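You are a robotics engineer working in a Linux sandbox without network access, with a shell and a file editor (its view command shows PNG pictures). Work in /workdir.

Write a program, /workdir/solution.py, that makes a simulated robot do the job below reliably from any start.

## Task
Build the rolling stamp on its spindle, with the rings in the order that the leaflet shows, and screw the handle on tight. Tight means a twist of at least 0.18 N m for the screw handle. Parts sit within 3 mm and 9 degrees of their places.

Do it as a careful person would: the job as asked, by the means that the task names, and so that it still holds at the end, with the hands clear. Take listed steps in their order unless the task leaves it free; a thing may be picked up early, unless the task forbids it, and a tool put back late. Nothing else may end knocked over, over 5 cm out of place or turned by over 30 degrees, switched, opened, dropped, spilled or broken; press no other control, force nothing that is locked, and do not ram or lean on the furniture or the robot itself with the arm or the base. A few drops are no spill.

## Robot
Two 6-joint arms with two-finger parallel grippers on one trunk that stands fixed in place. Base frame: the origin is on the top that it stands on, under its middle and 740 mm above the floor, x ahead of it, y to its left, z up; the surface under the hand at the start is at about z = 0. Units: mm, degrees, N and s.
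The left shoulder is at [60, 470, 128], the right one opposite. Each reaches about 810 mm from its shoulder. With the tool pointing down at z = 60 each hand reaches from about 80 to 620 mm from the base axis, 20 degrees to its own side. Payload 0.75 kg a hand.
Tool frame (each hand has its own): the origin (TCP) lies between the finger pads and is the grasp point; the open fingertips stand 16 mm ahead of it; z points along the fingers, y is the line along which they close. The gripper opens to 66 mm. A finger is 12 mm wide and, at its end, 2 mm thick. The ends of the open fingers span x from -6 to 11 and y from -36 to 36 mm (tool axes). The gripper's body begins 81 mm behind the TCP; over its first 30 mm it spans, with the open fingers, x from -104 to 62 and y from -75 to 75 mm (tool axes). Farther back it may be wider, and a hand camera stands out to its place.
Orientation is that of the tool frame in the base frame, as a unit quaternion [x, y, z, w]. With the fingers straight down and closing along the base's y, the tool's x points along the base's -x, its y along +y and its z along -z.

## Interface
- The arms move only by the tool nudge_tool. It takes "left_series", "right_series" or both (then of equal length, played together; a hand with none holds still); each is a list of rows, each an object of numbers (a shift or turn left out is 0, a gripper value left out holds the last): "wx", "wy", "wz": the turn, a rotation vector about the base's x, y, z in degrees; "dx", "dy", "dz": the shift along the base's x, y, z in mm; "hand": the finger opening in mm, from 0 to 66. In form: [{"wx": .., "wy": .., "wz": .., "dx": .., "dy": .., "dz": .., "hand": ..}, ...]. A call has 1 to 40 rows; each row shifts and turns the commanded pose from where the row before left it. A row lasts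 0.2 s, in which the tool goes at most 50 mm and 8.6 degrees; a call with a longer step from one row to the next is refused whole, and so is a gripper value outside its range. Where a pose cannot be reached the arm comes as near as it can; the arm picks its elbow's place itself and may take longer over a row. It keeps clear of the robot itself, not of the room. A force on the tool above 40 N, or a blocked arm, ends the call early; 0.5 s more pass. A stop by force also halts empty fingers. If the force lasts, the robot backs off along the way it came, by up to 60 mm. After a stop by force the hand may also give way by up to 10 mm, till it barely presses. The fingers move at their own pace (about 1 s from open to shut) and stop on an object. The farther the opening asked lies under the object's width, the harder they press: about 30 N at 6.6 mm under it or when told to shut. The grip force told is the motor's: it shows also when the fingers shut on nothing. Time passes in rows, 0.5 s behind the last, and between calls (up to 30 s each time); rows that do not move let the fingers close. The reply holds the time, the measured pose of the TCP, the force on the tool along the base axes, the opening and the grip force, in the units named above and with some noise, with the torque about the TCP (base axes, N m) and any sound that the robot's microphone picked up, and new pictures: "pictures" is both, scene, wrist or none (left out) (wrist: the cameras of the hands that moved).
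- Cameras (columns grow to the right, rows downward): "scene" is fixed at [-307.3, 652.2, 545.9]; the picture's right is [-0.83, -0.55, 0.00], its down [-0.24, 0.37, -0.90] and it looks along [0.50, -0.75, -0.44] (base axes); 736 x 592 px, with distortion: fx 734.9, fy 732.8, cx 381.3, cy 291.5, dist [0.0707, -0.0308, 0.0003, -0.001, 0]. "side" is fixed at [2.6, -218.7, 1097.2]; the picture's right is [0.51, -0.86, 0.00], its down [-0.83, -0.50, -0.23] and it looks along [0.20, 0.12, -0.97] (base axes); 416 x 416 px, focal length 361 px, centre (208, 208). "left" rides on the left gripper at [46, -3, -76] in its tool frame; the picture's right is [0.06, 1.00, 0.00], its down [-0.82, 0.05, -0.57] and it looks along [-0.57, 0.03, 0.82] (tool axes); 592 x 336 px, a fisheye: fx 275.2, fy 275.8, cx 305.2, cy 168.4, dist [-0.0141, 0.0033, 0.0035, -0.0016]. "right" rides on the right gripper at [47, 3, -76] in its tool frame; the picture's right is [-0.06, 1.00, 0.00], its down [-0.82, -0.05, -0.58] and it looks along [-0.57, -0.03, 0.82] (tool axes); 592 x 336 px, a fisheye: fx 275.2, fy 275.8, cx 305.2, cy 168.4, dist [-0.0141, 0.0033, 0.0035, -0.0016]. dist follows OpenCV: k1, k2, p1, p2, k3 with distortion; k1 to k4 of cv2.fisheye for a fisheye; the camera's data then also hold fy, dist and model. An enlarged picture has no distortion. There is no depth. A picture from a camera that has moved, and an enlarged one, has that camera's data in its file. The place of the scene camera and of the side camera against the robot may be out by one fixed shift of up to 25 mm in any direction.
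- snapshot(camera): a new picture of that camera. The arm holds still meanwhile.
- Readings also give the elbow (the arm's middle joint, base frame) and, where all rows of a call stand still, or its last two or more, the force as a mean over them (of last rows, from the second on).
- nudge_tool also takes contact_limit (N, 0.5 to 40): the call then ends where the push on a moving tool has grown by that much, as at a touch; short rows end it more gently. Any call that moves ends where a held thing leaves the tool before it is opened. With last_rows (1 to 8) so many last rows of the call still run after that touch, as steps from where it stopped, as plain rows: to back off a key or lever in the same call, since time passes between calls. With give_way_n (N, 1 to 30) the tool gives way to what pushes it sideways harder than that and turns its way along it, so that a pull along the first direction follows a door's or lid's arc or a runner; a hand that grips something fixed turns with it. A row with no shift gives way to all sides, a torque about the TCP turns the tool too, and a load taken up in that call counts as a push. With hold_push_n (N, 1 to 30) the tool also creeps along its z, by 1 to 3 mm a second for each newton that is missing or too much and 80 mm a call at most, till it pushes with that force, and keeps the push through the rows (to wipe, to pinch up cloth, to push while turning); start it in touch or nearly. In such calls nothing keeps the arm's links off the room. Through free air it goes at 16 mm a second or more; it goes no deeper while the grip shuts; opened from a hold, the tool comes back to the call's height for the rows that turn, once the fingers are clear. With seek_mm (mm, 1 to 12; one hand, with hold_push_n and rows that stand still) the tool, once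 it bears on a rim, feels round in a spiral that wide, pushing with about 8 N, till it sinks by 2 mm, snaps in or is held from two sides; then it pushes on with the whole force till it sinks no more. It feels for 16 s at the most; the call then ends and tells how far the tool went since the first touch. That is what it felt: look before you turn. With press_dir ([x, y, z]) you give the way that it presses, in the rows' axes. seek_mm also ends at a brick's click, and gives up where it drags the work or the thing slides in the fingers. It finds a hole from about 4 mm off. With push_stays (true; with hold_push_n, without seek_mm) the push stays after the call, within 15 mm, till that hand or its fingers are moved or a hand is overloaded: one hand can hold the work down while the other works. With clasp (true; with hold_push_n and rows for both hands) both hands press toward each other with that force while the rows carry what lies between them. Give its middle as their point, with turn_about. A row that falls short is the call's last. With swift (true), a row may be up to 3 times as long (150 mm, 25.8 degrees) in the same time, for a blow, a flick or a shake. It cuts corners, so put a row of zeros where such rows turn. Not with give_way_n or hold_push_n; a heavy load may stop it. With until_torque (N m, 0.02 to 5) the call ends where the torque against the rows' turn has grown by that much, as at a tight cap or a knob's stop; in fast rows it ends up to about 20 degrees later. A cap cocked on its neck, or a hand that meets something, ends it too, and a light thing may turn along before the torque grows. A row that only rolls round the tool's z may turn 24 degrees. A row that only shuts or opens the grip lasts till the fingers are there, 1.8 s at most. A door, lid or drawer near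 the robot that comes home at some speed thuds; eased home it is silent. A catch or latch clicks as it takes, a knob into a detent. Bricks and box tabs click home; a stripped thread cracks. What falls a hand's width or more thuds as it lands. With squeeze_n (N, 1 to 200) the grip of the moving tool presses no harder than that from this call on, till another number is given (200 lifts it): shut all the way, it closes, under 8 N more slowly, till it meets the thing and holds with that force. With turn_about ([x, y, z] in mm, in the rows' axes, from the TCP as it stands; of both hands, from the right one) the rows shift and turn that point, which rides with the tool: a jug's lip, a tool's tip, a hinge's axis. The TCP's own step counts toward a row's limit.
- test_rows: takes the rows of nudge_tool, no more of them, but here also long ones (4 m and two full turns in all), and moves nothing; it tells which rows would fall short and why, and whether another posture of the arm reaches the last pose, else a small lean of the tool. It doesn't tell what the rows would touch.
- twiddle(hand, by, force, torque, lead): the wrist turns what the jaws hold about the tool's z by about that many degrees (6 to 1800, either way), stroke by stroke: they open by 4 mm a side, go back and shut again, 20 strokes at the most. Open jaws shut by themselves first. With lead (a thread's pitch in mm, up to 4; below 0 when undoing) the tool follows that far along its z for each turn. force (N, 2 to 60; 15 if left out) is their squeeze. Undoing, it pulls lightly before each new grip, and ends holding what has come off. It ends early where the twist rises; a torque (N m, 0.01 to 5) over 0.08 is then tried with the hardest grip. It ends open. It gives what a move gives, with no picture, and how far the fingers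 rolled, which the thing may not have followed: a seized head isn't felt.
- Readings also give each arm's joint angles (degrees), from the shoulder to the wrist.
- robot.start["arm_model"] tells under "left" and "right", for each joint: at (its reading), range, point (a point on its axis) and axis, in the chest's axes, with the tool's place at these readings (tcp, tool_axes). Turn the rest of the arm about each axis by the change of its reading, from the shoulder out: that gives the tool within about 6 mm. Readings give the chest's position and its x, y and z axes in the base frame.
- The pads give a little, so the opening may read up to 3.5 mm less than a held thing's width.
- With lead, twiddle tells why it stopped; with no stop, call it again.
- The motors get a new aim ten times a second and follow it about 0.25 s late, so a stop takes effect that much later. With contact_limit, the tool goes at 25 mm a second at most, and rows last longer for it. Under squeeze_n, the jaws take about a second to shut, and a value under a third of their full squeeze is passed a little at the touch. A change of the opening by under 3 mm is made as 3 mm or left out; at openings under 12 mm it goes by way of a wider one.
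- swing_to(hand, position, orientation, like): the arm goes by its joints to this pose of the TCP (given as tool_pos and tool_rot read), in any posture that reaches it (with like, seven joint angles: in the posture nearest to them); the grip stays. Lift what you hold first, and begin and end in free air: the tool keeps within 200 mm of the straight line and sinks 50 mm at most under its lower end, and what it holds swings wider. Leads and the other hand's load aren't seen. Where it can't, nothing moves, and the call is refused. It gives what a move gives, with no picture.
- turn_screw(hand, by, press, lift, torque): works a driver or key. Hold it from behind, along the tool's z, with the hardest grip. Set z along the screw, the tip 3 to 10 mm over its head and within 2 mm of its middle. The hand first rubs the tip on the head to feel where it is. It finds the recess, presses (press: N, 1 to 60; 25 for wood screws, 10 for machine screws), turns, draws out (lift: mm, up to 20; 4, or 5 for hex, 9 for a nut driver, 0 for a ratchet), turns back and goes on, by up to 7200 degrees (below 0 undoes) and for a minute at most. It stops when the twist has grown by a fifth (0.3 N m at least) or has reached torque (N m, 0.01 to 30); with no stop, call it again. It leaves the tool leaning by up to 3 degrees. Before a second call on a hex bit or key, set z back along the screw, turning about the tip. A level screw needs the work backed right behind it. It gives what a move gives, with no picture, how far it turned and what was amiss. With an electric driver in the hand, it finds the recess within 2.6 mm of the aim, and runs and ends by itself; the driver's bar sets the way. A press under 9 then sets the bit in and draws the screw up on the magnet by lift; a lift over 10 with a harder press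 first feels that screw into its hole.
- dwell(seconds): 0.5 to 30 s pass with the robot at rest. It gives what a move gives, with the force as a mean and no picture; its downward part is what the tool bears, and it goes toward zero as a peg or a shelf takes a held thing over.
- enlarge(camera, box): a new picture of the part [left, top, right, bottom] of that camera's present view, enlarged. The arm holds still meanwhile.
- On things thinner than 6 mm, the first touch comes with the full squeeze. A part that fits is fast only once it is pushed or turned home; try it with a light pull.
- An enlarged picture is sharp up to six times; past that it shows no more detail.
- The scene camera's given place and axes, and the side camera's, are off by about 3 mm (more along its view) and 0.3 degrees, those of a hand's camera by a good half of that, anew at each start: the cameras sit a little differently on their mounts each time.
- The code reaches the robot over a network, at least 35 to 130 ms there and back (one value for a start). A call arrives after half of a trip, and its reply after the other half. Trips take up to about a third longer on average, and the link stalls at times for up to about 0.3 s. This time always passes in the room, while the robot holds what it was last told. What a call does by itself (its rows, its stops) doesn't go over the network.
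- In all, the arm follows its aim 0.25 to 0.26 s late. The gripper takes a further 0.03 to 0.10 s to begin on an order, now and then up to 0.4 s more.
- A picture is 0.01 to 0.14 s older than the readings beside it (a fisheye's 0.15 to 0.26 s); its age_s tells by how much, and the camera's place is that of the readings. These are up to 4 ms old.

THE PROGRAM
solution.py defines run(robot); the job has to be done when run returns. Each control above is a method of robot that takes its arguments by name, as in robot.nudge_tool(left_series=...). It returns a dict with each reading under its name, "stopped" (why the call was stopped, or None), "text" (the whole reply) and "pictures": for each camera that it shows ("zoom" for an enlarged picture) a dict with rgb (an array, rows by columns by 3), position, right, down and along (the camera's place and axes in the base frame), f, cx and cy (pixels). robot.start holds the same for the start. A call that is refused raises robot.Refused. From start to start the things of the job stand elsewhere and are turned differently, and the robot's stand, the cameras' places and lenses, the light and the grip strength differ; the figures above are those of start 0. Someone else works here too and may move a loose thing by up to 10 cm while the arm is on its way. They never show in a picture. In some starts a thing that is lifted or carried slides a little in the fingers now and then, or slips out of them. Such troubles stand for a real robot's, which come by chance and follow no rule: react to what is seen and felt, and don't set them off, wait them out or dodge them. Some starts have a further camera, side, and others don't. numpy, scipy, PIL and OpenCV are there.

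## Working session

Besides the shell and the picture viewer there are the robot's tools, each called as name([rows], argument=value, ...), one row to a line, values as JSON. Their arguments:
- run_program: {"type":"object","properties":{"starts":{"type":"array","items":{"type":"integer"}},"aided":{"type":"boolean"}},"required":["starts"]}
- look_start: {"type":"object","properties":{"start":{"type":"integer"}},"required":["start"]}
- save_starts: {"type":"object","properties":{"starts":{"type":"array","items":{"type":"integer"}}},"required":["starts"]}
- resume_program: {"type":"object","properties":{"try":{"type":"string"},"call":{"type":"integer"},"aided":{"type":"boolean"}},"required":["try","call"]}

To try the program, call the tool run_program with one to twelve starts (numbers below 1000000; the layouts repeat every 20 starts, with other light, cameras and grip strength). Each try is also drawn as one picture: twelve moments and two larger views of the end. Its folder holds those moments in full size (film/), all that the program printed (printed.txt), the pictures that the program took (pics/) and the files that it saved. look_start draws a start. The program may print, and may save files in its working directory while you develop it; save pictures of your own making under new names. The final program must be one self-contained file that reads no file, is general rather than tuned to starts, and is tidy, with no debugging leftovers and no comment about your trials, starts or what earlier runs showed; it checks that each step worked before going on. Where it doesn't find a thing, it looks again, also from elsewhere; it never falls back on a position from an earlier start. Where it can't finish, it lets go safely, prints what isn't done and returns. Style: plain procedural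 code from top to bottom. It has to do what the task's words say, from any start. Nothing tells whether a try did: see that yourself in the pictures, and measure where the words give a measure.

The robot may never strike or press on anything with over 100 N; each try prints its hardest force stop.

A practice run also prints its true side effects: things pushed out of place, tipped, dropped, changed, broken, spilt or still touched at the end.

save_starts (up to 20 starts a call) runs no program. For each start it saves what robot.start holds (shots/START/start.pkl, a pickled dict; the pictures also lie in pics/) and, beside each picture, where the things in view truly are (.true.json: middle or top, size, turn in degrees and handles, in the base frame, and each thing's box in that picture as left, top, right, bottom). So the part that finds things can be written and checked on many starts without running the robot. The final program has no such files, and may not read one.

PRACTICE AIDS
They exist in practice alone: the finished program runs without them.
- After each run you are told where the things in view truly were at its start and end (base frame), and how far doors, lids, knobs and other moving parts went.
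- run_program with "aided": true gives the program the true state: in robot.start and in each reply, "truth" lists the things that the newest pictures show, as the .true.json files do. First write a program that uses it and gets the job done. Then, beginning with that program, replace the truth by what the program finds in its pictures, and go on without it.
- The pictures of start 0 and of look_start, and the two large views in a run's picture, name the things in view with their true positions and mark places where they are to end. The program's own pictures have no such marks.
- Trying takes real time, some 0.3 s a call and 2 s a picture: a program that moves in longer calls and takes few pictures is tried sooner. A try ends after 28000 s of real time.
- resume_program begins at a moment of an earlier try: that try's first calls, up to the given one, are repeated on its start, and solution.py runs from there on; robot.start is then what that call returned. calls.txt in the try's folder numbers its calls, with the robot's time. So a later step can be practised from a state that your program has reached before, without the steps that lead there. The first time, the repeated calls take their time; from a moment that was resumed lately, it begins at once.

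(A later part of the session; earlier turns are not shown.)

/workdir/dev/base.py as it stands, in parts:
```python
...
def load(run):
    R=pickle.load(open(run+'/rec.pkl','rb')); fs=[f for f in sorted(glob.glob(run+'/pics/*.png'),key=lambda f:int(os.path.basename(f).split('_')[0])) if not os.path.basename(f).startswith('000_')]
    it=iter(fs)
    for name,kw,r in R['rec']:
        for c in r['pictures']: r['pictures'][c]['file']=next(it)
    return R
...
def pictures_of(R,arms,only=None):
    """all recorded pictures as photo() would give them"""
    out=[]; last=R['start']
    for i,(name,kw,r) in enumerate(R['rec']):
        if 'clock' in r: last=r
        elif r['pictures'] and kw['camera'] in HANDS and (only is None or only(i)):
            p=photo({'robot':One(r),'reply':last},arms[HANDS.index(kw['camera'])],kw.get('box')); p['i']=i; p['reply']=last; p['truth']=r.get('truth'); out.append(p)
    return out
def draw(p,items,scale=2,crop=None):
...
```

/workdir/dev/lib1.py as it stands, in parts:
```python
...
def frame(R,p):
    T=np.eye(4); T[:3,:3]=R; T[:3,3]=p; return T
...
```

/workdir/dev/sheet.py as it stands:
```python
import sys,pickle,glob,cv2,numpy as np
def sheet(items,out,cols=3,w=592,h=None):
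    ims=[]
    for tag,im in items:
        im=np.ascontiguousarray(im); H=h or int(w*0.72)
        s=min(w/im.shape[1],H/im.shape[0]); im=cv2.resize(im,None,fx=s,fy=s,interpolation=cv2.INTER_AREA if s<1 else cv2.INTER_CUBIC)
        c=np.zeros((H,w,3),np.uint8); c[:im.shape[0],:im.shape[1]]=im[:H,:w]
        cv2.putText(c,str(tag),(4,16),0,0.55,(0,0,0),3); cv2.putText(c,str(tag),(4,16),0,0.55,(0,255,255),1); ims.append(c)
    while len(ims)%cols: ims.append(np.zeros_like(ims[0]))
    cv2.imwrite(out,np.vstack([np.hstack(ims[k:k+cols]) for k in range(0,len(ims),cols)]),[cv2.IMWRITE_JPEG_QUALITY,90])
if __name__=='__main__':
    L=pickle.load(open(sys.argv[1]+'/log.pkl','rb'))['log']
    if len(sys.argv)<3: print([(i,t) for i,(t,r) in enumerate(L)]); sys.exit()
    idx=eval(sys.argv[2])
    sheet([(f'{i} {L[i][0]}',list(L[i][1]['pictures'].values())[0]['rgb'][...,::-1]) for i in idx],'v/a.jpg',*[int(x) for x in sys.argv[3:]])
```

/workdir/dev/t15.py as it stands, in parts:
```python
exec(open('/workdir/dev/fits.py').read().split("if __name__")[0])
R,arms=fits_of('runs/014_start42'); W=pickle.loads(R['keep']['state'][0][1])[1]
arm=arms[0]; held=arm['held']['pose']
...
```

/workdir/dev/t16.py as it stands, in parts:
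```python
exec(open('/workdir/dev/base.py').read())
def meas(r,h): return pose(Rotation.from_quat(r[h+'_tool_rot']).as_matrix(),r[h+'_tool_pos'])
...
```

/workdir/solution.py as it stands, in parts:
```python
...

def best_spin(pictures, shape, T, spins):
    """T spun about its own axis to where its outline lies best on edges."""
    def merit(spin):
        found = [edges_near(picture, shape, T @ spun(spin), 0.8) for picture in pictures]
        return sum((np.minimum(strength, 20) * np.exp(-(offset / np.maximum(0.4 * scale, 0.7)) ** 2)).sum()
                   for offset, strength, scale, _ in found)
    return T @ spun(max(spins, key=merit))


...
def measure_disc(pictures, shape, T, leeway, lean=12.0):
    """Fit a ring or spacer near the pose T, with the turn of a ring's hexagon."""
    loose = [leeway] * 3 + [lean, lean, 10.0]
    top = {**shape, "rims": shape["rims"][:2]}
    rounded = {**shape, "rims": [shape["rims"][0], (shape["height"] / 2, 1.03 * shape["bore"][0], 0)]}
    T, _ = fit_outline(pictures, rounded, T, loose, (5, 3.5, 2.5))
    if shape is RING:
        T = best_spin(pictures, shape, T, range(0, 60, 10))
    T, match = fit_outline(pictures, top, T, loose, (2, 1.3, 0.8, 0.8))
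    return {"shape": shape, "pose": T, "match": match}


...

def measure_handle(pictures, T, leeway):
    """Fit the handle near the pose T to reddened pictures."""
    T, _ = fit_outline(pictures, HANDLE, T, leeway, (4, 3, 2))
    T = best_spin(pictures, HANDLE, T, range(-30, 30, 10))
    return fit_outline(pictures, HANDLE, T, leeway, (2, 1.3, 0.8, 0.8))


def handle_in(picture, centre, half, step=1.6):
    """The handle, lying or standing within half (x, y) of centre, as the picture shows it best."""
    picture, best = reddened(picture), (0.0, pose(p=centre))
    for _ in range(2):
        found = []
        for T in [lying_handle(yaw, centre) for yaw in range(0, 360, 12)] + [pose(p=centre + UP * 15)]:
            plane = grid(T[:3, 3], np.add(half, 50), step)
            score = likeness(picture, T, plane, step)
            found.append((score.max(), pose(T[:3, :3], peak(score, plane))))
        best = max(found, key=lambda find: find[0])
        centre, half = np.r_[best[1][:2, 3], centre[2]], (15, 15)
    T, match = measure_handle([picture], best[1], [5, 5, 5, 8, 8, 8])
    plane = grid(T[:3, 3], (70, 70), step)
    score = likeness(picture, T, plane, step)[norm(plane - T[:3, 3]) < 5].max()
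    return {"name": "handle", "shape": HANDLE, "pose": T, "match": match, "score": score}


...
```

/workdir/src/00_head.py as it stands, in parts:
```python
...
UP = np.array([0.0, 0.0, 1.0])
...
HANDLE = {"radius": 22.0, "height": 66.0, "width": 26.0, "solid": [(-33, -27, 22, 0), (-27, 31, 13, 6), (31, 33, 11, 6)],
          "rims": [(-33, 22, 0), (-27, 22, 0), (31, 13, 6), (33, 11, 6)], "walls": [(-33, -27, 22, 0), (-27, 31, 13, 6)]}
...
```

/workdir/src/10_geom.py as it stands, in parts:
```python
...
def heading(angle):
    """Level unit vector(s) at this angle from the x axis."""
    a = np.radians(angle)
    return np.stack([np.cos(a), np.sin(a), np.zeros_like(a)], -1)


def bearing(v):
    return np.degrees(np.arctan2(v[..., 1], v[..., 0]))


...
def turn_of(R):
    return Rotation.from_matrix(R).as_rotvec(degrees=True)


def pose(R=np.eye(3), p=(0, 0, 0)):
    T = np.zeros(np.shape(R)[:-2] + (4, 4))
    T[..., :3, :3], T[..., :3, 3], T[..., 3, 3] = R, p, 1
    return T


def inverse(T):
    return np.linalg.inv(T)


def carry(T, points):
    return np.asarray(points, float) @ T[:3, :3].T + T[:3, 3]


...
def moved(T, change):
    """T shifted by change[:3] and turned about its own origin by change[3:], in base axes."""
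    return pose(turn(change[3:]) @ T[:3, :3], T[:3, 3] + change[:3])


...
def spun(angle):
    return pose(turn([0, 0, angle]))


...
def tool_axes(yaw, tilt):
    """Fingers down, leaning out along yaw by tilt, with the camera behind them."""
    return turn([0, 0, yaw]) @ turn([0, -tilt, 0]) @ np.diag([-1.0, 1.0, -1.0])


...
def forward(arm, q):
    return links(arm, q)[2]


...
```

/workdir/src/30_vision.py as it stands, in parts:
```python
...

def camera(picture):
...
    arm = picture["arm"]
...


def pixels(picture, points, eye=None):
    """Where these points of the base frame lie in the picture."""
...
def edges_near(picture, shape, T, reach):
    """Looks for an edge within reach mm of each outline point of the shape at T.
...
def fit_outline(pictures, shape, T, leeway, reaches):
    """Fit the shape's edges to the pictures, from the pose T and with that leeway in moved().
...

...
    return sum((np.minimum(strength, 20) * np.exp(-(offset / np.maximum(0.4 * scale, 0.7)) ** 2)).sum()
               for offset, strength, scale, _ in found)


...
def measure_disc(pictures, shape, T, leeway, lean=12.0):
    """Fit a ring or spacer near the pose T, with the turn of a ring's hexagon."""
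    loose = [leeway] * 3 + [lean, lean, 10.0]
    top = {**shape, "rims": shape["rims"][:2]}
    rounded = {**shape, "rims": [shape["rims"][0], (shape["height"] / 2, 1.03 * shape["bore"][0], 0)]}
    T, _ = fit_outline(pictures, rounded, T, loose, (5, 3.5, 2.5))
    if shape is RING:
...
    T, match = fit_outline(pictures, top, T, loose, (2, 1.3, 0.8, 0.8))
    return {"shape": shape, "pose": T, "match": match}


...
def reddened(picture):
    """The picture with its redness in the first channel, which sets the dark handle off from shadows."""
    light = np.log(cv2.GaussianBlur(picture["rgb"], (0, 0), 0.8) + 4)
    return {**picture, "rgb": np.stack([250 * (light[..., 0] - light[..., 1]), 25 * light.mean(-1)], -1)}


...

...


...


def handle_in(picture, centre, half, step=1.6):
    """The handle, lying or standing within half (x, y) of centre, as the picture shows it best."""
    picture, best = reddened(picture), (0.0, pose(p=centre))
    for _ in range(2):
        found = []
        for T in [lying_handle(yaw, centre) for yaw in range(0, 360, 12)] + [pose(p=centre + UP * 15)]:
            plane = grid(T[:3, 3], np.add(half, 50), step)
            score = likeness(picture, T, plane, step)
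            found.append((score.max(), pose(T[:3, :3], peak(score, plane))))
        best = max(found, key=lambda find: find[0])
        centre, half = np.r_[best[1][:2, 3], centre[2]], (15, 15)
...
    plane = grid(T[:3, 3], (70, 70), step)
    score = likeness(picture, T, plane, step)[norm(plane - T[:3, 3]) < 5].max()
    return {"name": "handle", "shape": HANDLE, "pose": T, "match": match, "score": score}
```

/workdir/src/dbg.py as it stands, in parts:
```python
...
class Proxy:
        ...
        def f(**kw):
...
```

View /workdir/v/a.jpg

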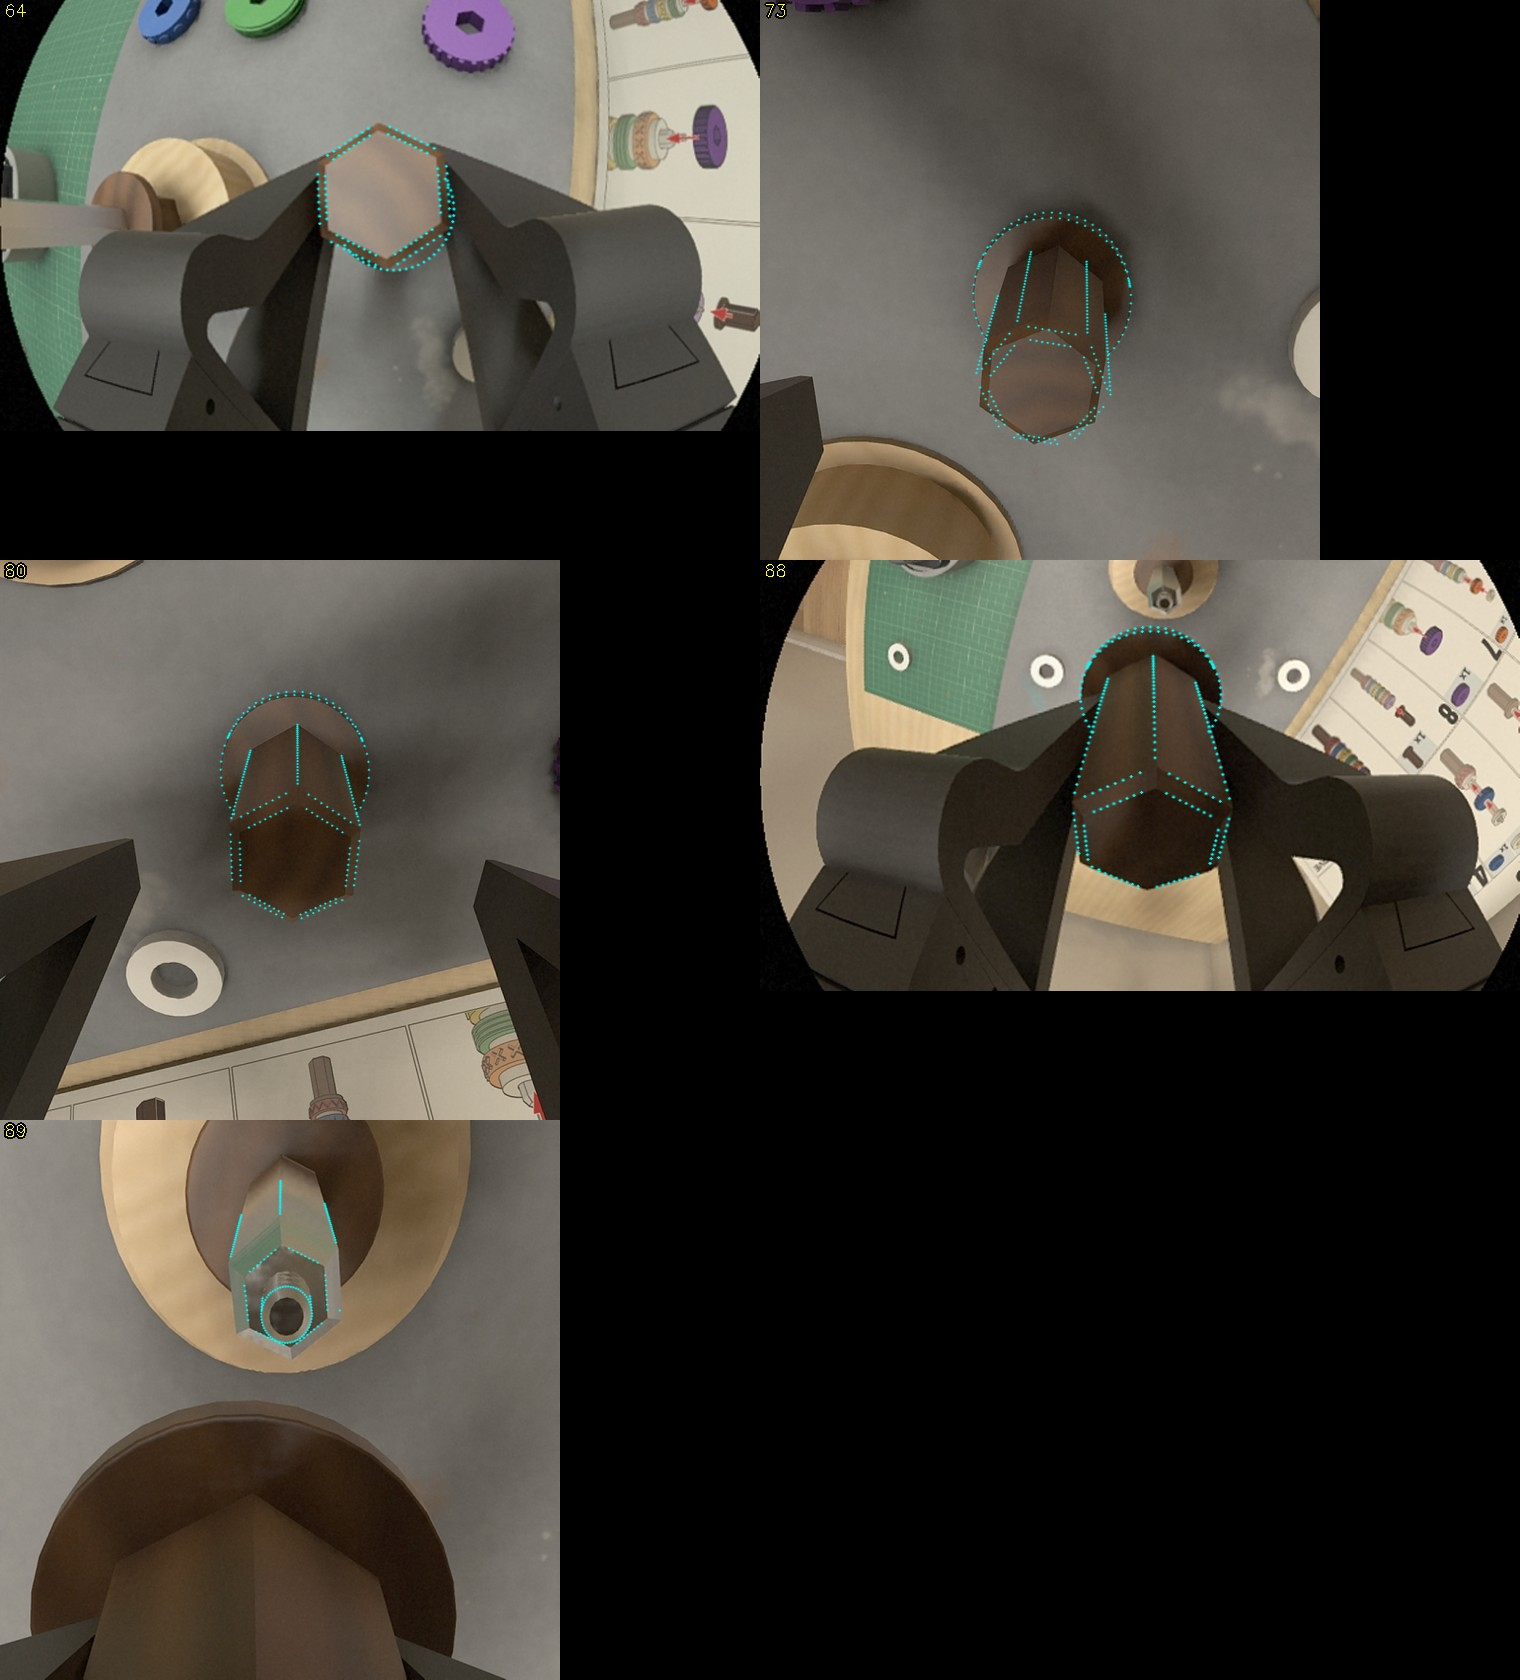

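```bash
cd /workdir && python3 - <<'EOF'
import re
p='src/30_vision.py'; s=open(p).read()
s=s.replace('''def camera(picture):
    arm = picture["arm"]
    return forward(arm, picture["joints"] + arm["offset"]) @ arm["mount"] @ picture["on_tool"]
''','''def camera(picture):
    """The camera's pose in the base frame or, for a picture marked in_hand, in the tool frame."""
    arm = picture["arm"]
    tool = np.eye(4) if picture.get("in_hand") else forward(arm, picture["joints"] + arm["offset"])
    return tool @ arm["mount"] @ picture["on_tool"]
''')
s=s.replace('''def best_spin(pictures, shape, T, spins):
    """T spun about its own axis to where its outline lies best on edges."""
    def merit(spin):
        found = [edges_near(picture, shape, T @ spun(spin), 0.8) for picture in pictures]
        return sum((np.minimum(strength, 20) * np.exp(-(offset / np.maximum(0.4 * scale, 0.7)) ** 2)).sum()
                   for offset, strength, scale, _ in found)
    return T @ spun(max(spins, key=merit))
''','''def edge_merit(pictures, shape, T):
    """How much edge the pictures show right on the outline of the shape at T."""
    found = [edges_near(picture, shape, T, 0.8) for picture in pictures]
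    return sum((np.minimum(strength, 20) * np.exp(-(offset / np.maximum(0.4 * scale, 0.7)) ** 2)).sum()
               for offset, strength, scale, _ in found)
''')
s=s.replace('''        T = best_spin(pictures, shape, T, range(0, 60, 10))
''','''        T = max((T @ spun(spin) for spin in range(0, 60, 10)), key=lambda option: edge_merit(pictures, shape, option))
''')
s=s.replace('''def measure_handle(pictures, T, leeway):
    """Fit the handle near the pose T to reddened pictures."""
    T, _ = fit_outline(pictures, HANDLE, T, leeway, (4, 3, 2))
    T = best_spin(pictures, HANDLE, T, range(-30, 30, 10))
    return fit_outline(pictures, HANDLE, T, leeway, (2, 1.3, 0.8, 0.8))
''','''def measure_handle(pictures, starts, leeway):
    """Fit the handle to reddened pictures from each of these poses. Returns the best pose and its match."""
    fits = [fit_outline(pictures, HANDLE, T, leeway, (4, 3, 2, 1.3, 0.8, 0.8)) for T in starts]
    return max(fits, key=lambda fit: edge_merit(pictures, HANDLE, fit[0]))


def any_spin(T):
    return [T @ spun(spin) for spin in (0, 15, -15, 30)]
''')
s=s.replace('T, match = measure_handle([picture], best[1], [5, 5, 5, 8, 8, 8])','T, match = measure_handle([picture], any_spin(best[1]), [5, 5, 5, 8, 8, 8])')
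open(p,'w').write(s)
EOF
cat > dev/t18.py <<'EOF'
exec(open('/workdir/dev/base.py').read())
import time
R=load('runs/014_start42'); arms=pickle.loads(R['keep']['state'][0][1])[0]
P={p['i']+1:p for p in pictures_of(R,arms,lambda i:i+1 in (64,73,77,80,88,89))}
F={i:T for i,(s,T) in R['keep']['fit']}
items=[]
for k in (73,77,80):
    t=time.time(); f=handle_in(P[k],np.r_[F[k][:2,3],26],(15,15)); print(k,f['match'],f['score'],f['pose'][:3,3],bearing(f['pose'][:3,0])%60,time.time()-t)
    items.append((str(k),draw(P[k],[(HANDLE,f['pose'],'')],1.3)))
for k,prior in ((88,pose(tool_axes(0,0),(0,0,-7))),(64,None)):
    p=reddened(dict(P[k],in_hand=True,free=None)); tool=forward(p['arm'],p['joints']+p['arm']['offset'])
    if prior is None:
        prior=inverse(tool)@F[k]; prior=moved(prior,np.r_[2.54,-1.45,1.33,0,0,0])
    t=time.time()
    for sh in ((0,0,0),(0,0,5),(0,0,10),(4,0,0),(-4,0,0),(4,0,5),(-4,0,5)):
        for lean in (0,8,-8):
            T,m=fit_outline([p],HANDLE,moved(prior,np.r_[sh,0,lean,0]),[3,1,3,1.5,6,1.5],(4,3,2,1.3,0.8,0.8))
            print(k,sh,lean,'%.2f %.0f'%(m,edge_merit([p],HANDLE,T)),T[:3,3],turn_of(T[:3,:3]@prior[:3,:3].T))
    T,m=measure_handle([p],[moved(prior,np.r_[sh,0,lean,0]) for sh in ((0,0,0),(0,0,5),(0,0,10),(4,0,0),(-4,0,0),(4,0,5),(-4,0,5)) for lean in (0,8,-8)],[3,1,3,1.5,6,1.5]); print(time.time()-t)
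    q=dict(P[k],in_hand=True); q['rgb']=255*(q['rgb']/255)**0.6
    items.append((str(k),draw(q,[(HANDLE,T,'')],3,40)))
sheet(items,'v/a.jpg',3,480,480)
EOF
python3 dev/t18.py
```

```text
73 0.889344262295082 2.0768158 [334.69  50.54  42.07] 39.871137903907766 0.8713889122009277
77 0.8051470588235294 2.8732085 [336.22  50.41  41.63] 40.09419838325488 0.8488059043884277
80 0.8067226890756303 2.1906655 [335.39  51.42  42.17] 39.714469262024295 0.8309104442596436
88 (0, 0, 0) 0 0.39 1342 [ 2.33  0.38 -8.27] [-0.17  0.52 -0.05]
88 (0, 0, 0) 8 0.36 988 [-0.04 -0.12 -9.22] [-0.18  5.49  0.17]
88 (0, 0, 0) -8 0.32 1149 [-1.25 -0.44 -7.08] [ 1.31 -9.63 -0.25]
88 (0, 0, 5) 0 0.56 1987 [ 1.84  0.32 -0.72] [ 0.05  0.84 -0.58]
88 (0, 0, 5) 8 0.35 1076 [-0.44  0.22 -0.92] [ 0.45  6.08 -0.04]
88 (0, 0, 5) -8 0.59 2272 [ 2.35  0.43 -1.64] [-0.07 -1.34 -0.71]
88 (0, 0, 10) 0 0.56 1960 [ 1.79  0.32 -0.64] [ 0.04  0.88 -0.57]
88 (0, 0, 10) 8 0.43 1508 [-0.3   0.16  1.6 ] [-0.63  4.63 -0.44]
88 (0, 0, 10) -8 0.56 1948 [2.78 0.18 0.97] [-0.57 -1.88 -0.41]
88 (4, 0, 0) 0 0.59 1972 [ 1.96  0.35 -0.9 ] [ 0.04  0.71 -0.52]
88 (4, 0, 0) 8 0.36 1206 [ 2.51  0.39 -8.24] [-0.54  2.34  0.32]
88 (4, 0, 0) -8 0.52 2057 [ 4.16  0.16 -3.8 ] [-0.6  -4.21 -0.43]
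88 (-4, 0, 0) 0 0.25 757 [-5.02 -0.81 -8.06] [ 0.68 -2.25 -0.03]
88 (-4, 0, 0) 8 0.29 926 [-1.46 -0.18 -8.2 ] [0.47 8.42 0.06]
88 (-4, 0, 0) -8 0.27 1055 [-2.31 -0.95 -7.13] [ 1.22 -6.86 -0.13]
88 (4, 0, 5) 0 0.57 1994 [ 1.87  0.33 -0.76] [ 0.05  0.83 -0.57]
88 (4, 0, 5) 8 0.37 1201 [ 3.39  0.12 -0.52] [ 0.39  7.37 -0.18]
88 (4, 0, 5) -8 0.51 2027 [ 3.99  0.29 -3.56] [-0.35 -3.96 -0.55]
88 (-4, 0, 5) 0 0.27 979 [-4.36 -1.46 -4.51] [ 1.27 -2.58  0.04]
88 (-4, 0, 5) 8 0.30 1061 [-3.56  0.62 -1.13] [ 0.27  9.94 -0.01]
88 (-4, 0, 5) -8 0.37 1441 [-2.81 -0.68  0.03] [ 1.19 -9.12 -0.47]
1.4943764209747314
64 (0, 0, 0) 0 0.70 1560 [-4.93  1.01  8.86] [0.69 4.98 0.42]
64 (0, 0, 0) 8 0.71 1556 [-4.9   1.    8.89] [0.69 5.07 0.46]
64 (0, 0, 0) -8 0.20 679 [-5.21  0.92  8.69] [ 0.93 -6.31  0.15]
64 (0, 0, 5) 0 0.48 1121 [-7.41  0.37 13.31] [-0.22  2.51 -0.34]
64 (0, 0, 5) 8 0.45 1076 [-5.32  0.62 14.08] [-0.58  6.7  -0.51]
64 (0, 0, 5) -8 0.22 784 [-7.3   0.75 13.48] [-0.8  -8.57 -0.76]
64 (0, 0, 10) 0 0.13 405 [-4.48 -0.18 16.5 ] [0.34 0.2  0.27]
64 (0, 0, 10) 8 0.45 1080 [-5.44  0.61 14.3 ] [-0.62  6.69 -0.54]
64 (0, 0, 10) -8 0.13 498 [-4.54  0.3  17.12] [-0.43 -6.7  -0.45]
64 (4, 0, 0) 0 0.30 741 [-1.02  0.7   6.08] [0.5  2.54 0.22]
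64 (4, 0, 0) 8 0.58 1199 [-2.27  0.88  7.32] [0.86 6.65 0.67]
64 (4, 0, 0) -8 0.17 636 [-1.9   1.12  8.57] [-0.24 -8.95 -0.45]
64 (-4, 0, 0) 0 0.81 1698 [-7.5   0.98  7.12] [ 0.77 -0.69  0.35]
64 (-4, 0, 0) 8 0.70 1560 [-4.96  1.01  8.92] [0.66 5.01 0.44]
64 (-4, 0, 0) -8 0.53 1870 [-9.44  0.78 10.29] [-0.23 -2.81 -0.59]
64 (4, 0, 5) 0 0.12 402 [-0.54  0.9  12.95] [0.57 0.28 0.17]
64 (4, 0, 5) 8 0.46 1124 [-3.14  0.93 11.05] [0.48 6.78 0.39]
64 (4, 0, 5) -8 0.14 546 [-1.42  0.33 13.11] [-0.51 -6.04 -0.34]
64 (-4, 0, 5) 0 0.49 1118 [-7.51  0.34 13.41] [-0.2   2.45 -0.32]
64 (-4, 0, 5) 8 0.70 1548 [-4.99  0.99  9.05] [0.67 5.1  0.44]
64 (-4, 0, 5) -8 0.54 1882 [-9.52  0.8  10.42] [-0.27 -2.81 -0.62]
1.396526575088501
```

View /workdir/v/a.jpg

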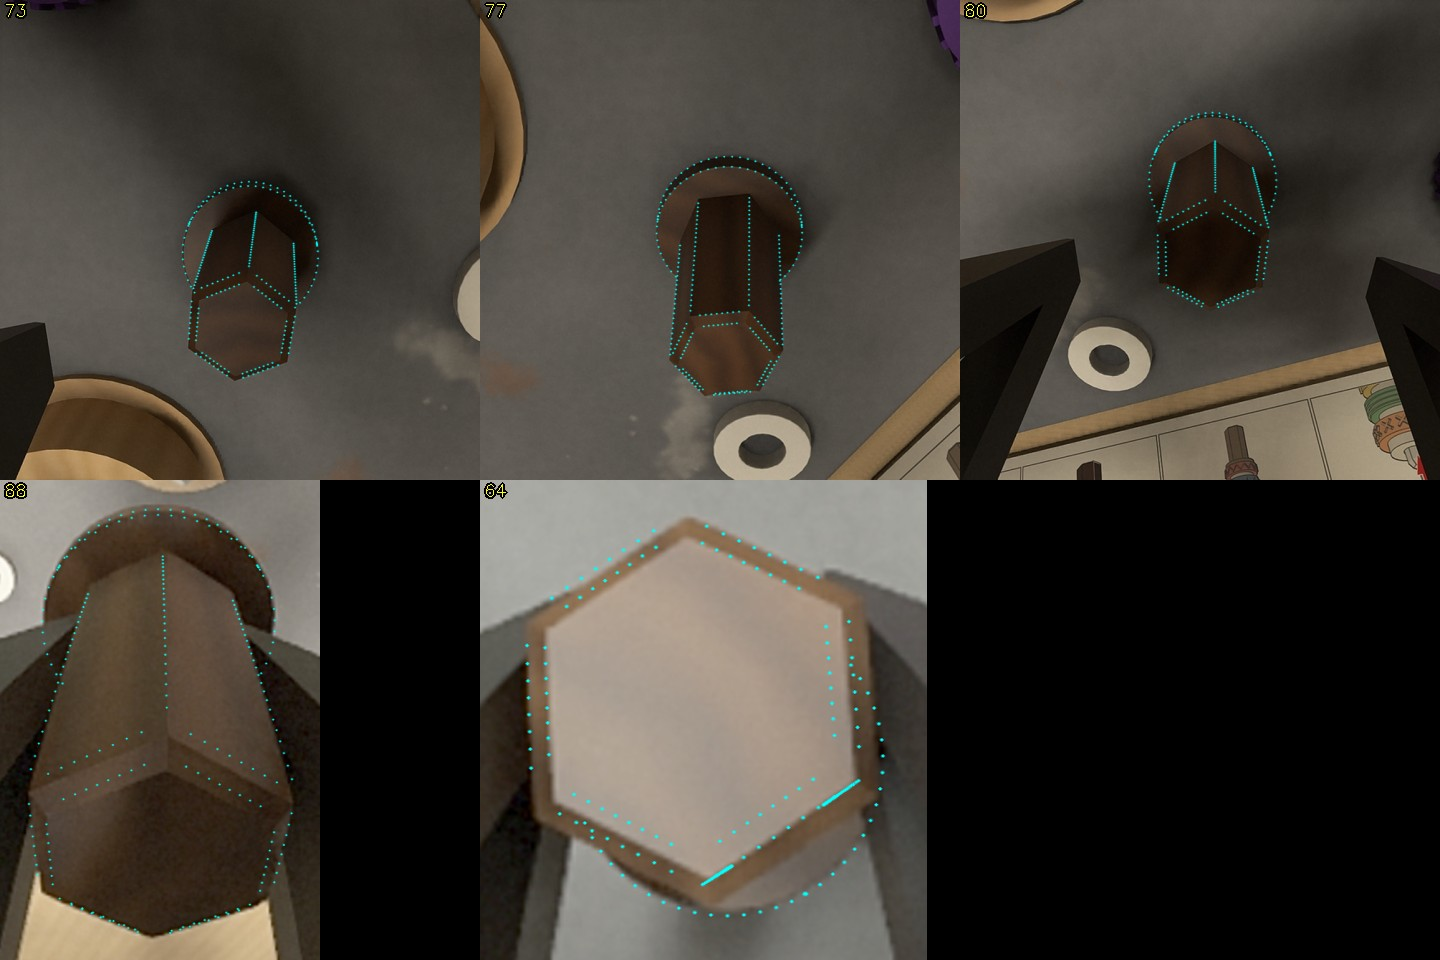

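```bash
cd /workdir && cat > dev/t19.py <<'EOF'
exec(open('/workdir/dev/base.py').read())
R=load('runs/014_start42'); arms=pickle.loads(R['keep']['state'][0][1])[0]
P={p['i']+1:p for p in pictures_of(R,arms,lambda i:i+1 in (64,88,89))}
for k in (88,89,64):
    im=(255*(P[k]['rgb']/255)**0.5).astype(np.uint8)[...,::-1]
    if k==88: im=cv2.resize(im[40:270,230:380],None,fx=4,fy=4,interpolation=cv2.INTER_CUBIC)
    elif k==64: im=cv2.resize(im[80:230,230:380],None,fx=4,fy=4,interpolation=cv2.INTER_CUBIC)
    else: im=cv2.resize(im[200:],None,fx=1.5,fy=1.5)
    cv2.imwrite(f'v/h{k}.png',im)
# hand-marked corners in picture 88
p=dict(P[88],in_hand=True)
a=cv2.imread('v/h88.png'); b=cv2.imread('v/h64.png'); c=cv2.imread('v/h89.png')
out=np.zeros((980,1272,3),np.uint8); out[:920,:600]=a; out[:600,600:1200]=b; out[600:600+c.shape[0],600:600+c.shape[1]]=c
cv2.imwrite('v/a.jpg',out)
EOF
python3 dev/t19.py
```

```text
Traceback (most recent call last):
  File "/workdir/dev/t19.py", line 13, in <module>
    out=np.zeros((980,1272,3),np.uint8); out[:920,:600]=a; out[:600,600:1200]=b; out[600:600+c.shape[0],600:600+c.shape[1]]=c
                                                                                 ~~~^^^^^^^^^^^^^^^^^^^^^^^^^^^^^^^^^^^^^^^
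ValueError: could not broadcast input array from shape (588,888,3) into shape (380,672,3)
```

View /workdir/v/a.jpg

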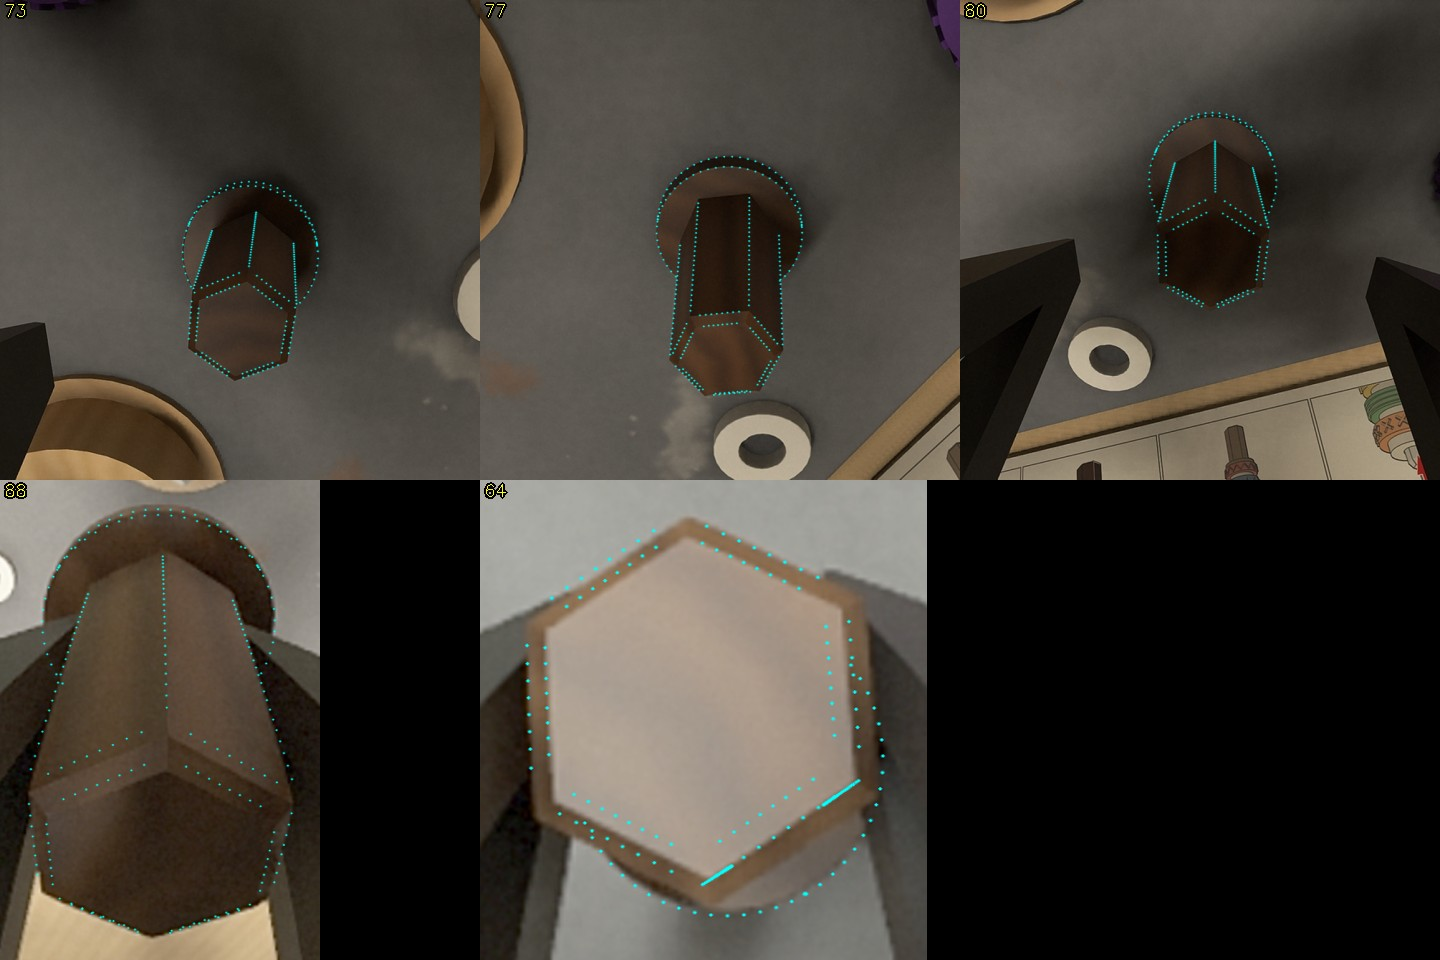

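View /workdir/v/h88.png

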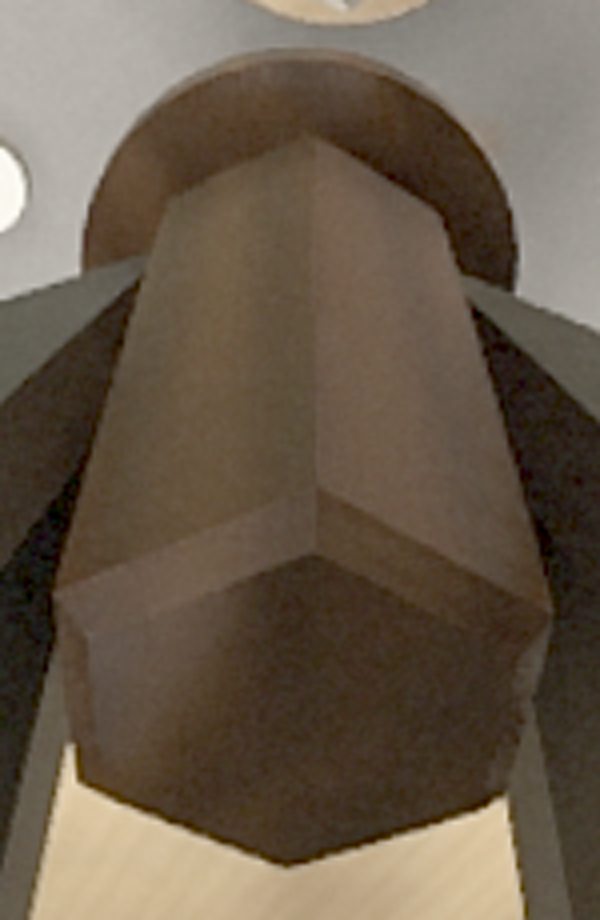

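```bash
cd /workdir && cat > dev/t19.py <<'EOF'
exec(open('/workdir/dev/base.py').read())
R=load('runs/014_start42'); arms=pickle.loads(R['keep']['state'][0][1])[0]
P={p['i']+1:p for p in pictures_of(R,arms,lambda i:i+1 in (64,88,89))}
p=dict(P[88],in_hand=True)
uv=np.array([(312,132),(170,200),(442,213),(319,486),(57,592),(552,612),(316,552),(90,635),(517,655),(80,783),(287,866),(490,800)])
uv=(uv+0.5)/4-0.5+(230,40)
prior=pose(tool_axes(0,0),(0,0,-7))
def pts(zb,zo,ri,ro=13):
    c=1/np.cos(np.radians(30))
    L=[(zb,ro,180),(zb,ro,240),(zb,ro,120),(zo,ro,180),(zo,ro,240),(zo,ro,120),(33,ri,180),(33,ri,240),(33,ri,120),(33,ri,300),(33,ri,0),(33,ri,60)]
    return np.array([heading(float(a))*r*c+UP*z for z,r,a in L])
for free in (0,1):
    def res(x):
        g=(-27,31,11) if not free else x[6:]
        return np.r_[(pixels(p,carry(moved(prior,x[:6]),pts(*g)))-uv).ravel()]
    s=least_squares(res,np.r_[0,0,5,0,0,0,-27,31,11]); T=moved(prior,s.x[:6]); print(s.x,T[:3,3],np.abs(s.fun).max(),s.fun.std())
    for z in (-33,-27): print(z,(pixels(p,carry(T,[[-22,0,z]]))-(230,40)+0.5)*4-0.5)
    for nm,q in (('red',reddened(dict(p,free=None))),('plain',dict(p,free=None))):
        T2,m=fit_outline([q],HANDLE,T,[3,1,3,1.5,6,1.5],(0.8,0.8,0.5)); print(nm,m,edge_merit([q],HANDLE,T),edge_merit([q],HANDLE,T2),T2[:3,3],turn_of(T2[:3,:3]@prior[:3,:3].T))
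EOF
python3 dev/t19.py
```

```text
[  2.12   0.51   6.23  -0.23   1.04   0.26 -27.    31.    11.  ] [ 2.12  0.51 -0.77] 5.750374664386982 1.6226731284310658
-33 [[315.97  45.39]]
-27 [[316.59  58.52]]
red 0.5765765765765766 1900.3776174697384 1927.303297859355 [ 2.    0.64 -0.78] [-0.51  1.05  0.11]
plain 0.8235294117647058 2329.587737921203 2558.481906002724 [ 2.1   0.45 -1.11] [-0.08  0.87 -0.07]
[  2.5    0.49   6.85  -0.11   2.75   0.28 -23.29  30.83  11.42] [ 2.5   0.49 -0.15] 4.80945572644805 1.4507698932563309
-33 [[315.99  32.17]]
-27 [[316.62  46.45]]
red 0.527027027027027 1379.1310451854636 1733.4771500436927 [ 2.64  0.47 -0.98] [-0.17  1.91  0.19]
plain 0.8280542986425339 1477.0054014653197 2558.0246232247487 [ 2.1   0.45 -1.1 ] [-0.08  0.88 -0.04]
```

```bash
cd /workdir && cat > dev/t18.py <<'EOF'
exec(open('/workdir/dev/base.py').read())
import time
R=load('runs/014_start42'); arms=pickle.loads(R['keep']['state'][0][1])[0]
P={p['i']+1:p for p in pictures_of(R,arms,lambda i:i+1 in (64,88))}
F={i:T for i,(s,T) in R['keep']['fit']}
def mixed(p):
    light=np.log(p['rgb']+6); return {**p,'rgb':np.stack([150*(light[...,0]-light[...,1]),100*light.mean(-1)],-1)}
for k,prior in ((88,pose(tool_axes(0,0),(0,0,-7))),(64,None)):
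  p0=dict(P[k],in_hand=True,free=None); tool=forward(p0['arm'],p0['joints']+p0['arm']['offset'])
  if prior is None: prior=moved(inverse(tool)@F[k],np.r_[2.54,-1.45,1.33,0,0,0])
  for nm,p in (('plain',p0),('sqrt',dict(p0,rgb=16*np.sqrt(p0['rgb']))),('mixed',mixed(p0))):
    out=[]
    for sh in ((0,0,0),(0,0,5),(0,0,10),(4,0,0),(-4,0,0),(4,0,5),(-4,0,5)):
        for lean in (0,8,-8):
            T,m=fit_outline([p],HANDLE,moved(prior,np.r_[sh,0,lean,0]),[3,1,3,1.5,6,1.5],(4,3,2,1.3,0.8,0.8))
            out.append((m,edge_merit([p],HANDLE,T),*T[:3,3],*turn_of(T[:3,:3]@prior[:3,:3].T)))
    print(k,nm); print(np.array(sorted(out,reverse=True)[:6]))
EOF
python3 dev/t18.py
```

```text
88 plain
[[   0.83 2563.6     2.1     0.44   -1.13   -0.07    0.84   -0.06]
 [   0.83 2562.45    2.1     0.44   -1.13   -0.07    0.84   -0.06]
 [   0.83 2561.32    2.12    0.44   -1.17   -0.07    0.82   -0.05]
 [   0.83 2561.19    2.09    0.44   -1.11   -0.06    0.85   -0.06]
 [   0.83 2560.66    2.11    0.44   -1.14   -0.07    0.83   -0.06]
 [   0.83 2558.72    2.09    0.44   -1.1    -0.07    0.87   -0.06]]
88 sqrt
[[   0.88 3033.48    2.11    0.45   -1.16   -0.08    0.81   -0.09]
 [   0.87 3056.74    2.08    0.45   -1.09   -0.08    0.85   -0.1 ]
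 [   0.87 3044.09    2.09    0.45   -1.1    -0.08    0.84   -0.1 ]
 [   0.86 3065.7     2.07    0.46   -1.05   -0.09    0.87   -0.11]
 [   0.72 2770.5     2.54    0.35   -1.63   -0.22   -0.13    0.34]
 [   0.65 2377.41    1.5     0.32   -0.3    -0.28    1.81    0.28]]
88 mixed
[[   0.89 3178.98    2.11    0.46   -1.15   -0.11    0.81   -0.1 ]
 [   0.88 3188.57    2.08    0.46   -1.09   -0.1     0.84   -0.11]
 [   0.88 3187.79    2.07    0.46   -1.08   -0.1     0.84   -0.11]
 [   0.88 3187.42    2.05    0.46   -1.03   -0.09    0.87   -0.11]
 [   0.74 2516.77    2.65    0.22    1.04   -0.52   -1.17    0.76]
 [   0.67 2484.03    3.76    0.19   -3.46   -0.93   -3.65    0.74]]
64 plain
[[   0.87 2013.32   -7.57    1.14    7.77    0.51   -0.27    0.2 ]
 [   0.85 1718.31   -4.92    0.66    9.65    1.18    5.83    0.76]
 [   0.73 1642.33   -3.8     0.83   10.19    0.9     8.07    0.58]
 [   0.61 1349.03   -4.52    0.6    10.61    1.17    3.85    0.74]
 [   0.57 1953.6    -9.85    0.49   10.81    0.21   -3.14   -0.16]
 [   0.56 1938.13   -9.78    0.44   10.67    0.3    -3.17   -0.08]]
64 sqrt
[[   0.89 2110.65   -7.52    1.18    7.69    0.44   -0.24    0.17]
 [   0.83 1782.15   -4.84    0.64    9.49    1.23    5.79    0.77]
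 [   0.58 1336.93   -4.81   -0.22   10.31   -0.06    4.94   -0.21]
 [   0.56 1989.     -9.82    0.48   10.69    0.22   -3.18   -0.14]
 [   0.56 1976.47   -9.74    0.45   10.55    0.28   -3.19   -0.11]
 [   0.55 1114.91   -1.77    0.35    6.91    0.94    7.63    0.48]]
64 mixed
[[   0.9  2133.08   -7.47    1.21    7.64    0.39   -0.21    0.15]
 [   0.82 1804.65   -5.46    0.75    9.      1.1     4.31    0.62]
 [   0.78 1731.47   -3.72    0.82    9.8     1.02    7.83    0.54]
 [   0.78 1733.88   -3.8     0.7     9.82    1.2     7.74    0.66]
 [   0.6  1396.6    -5.36   -0.21    9.28    0.01    6.62   -0.13]
 [   0.57 1998.79   -9.71    0.45   10.46    0.28   -3.2    -0.14]]
```

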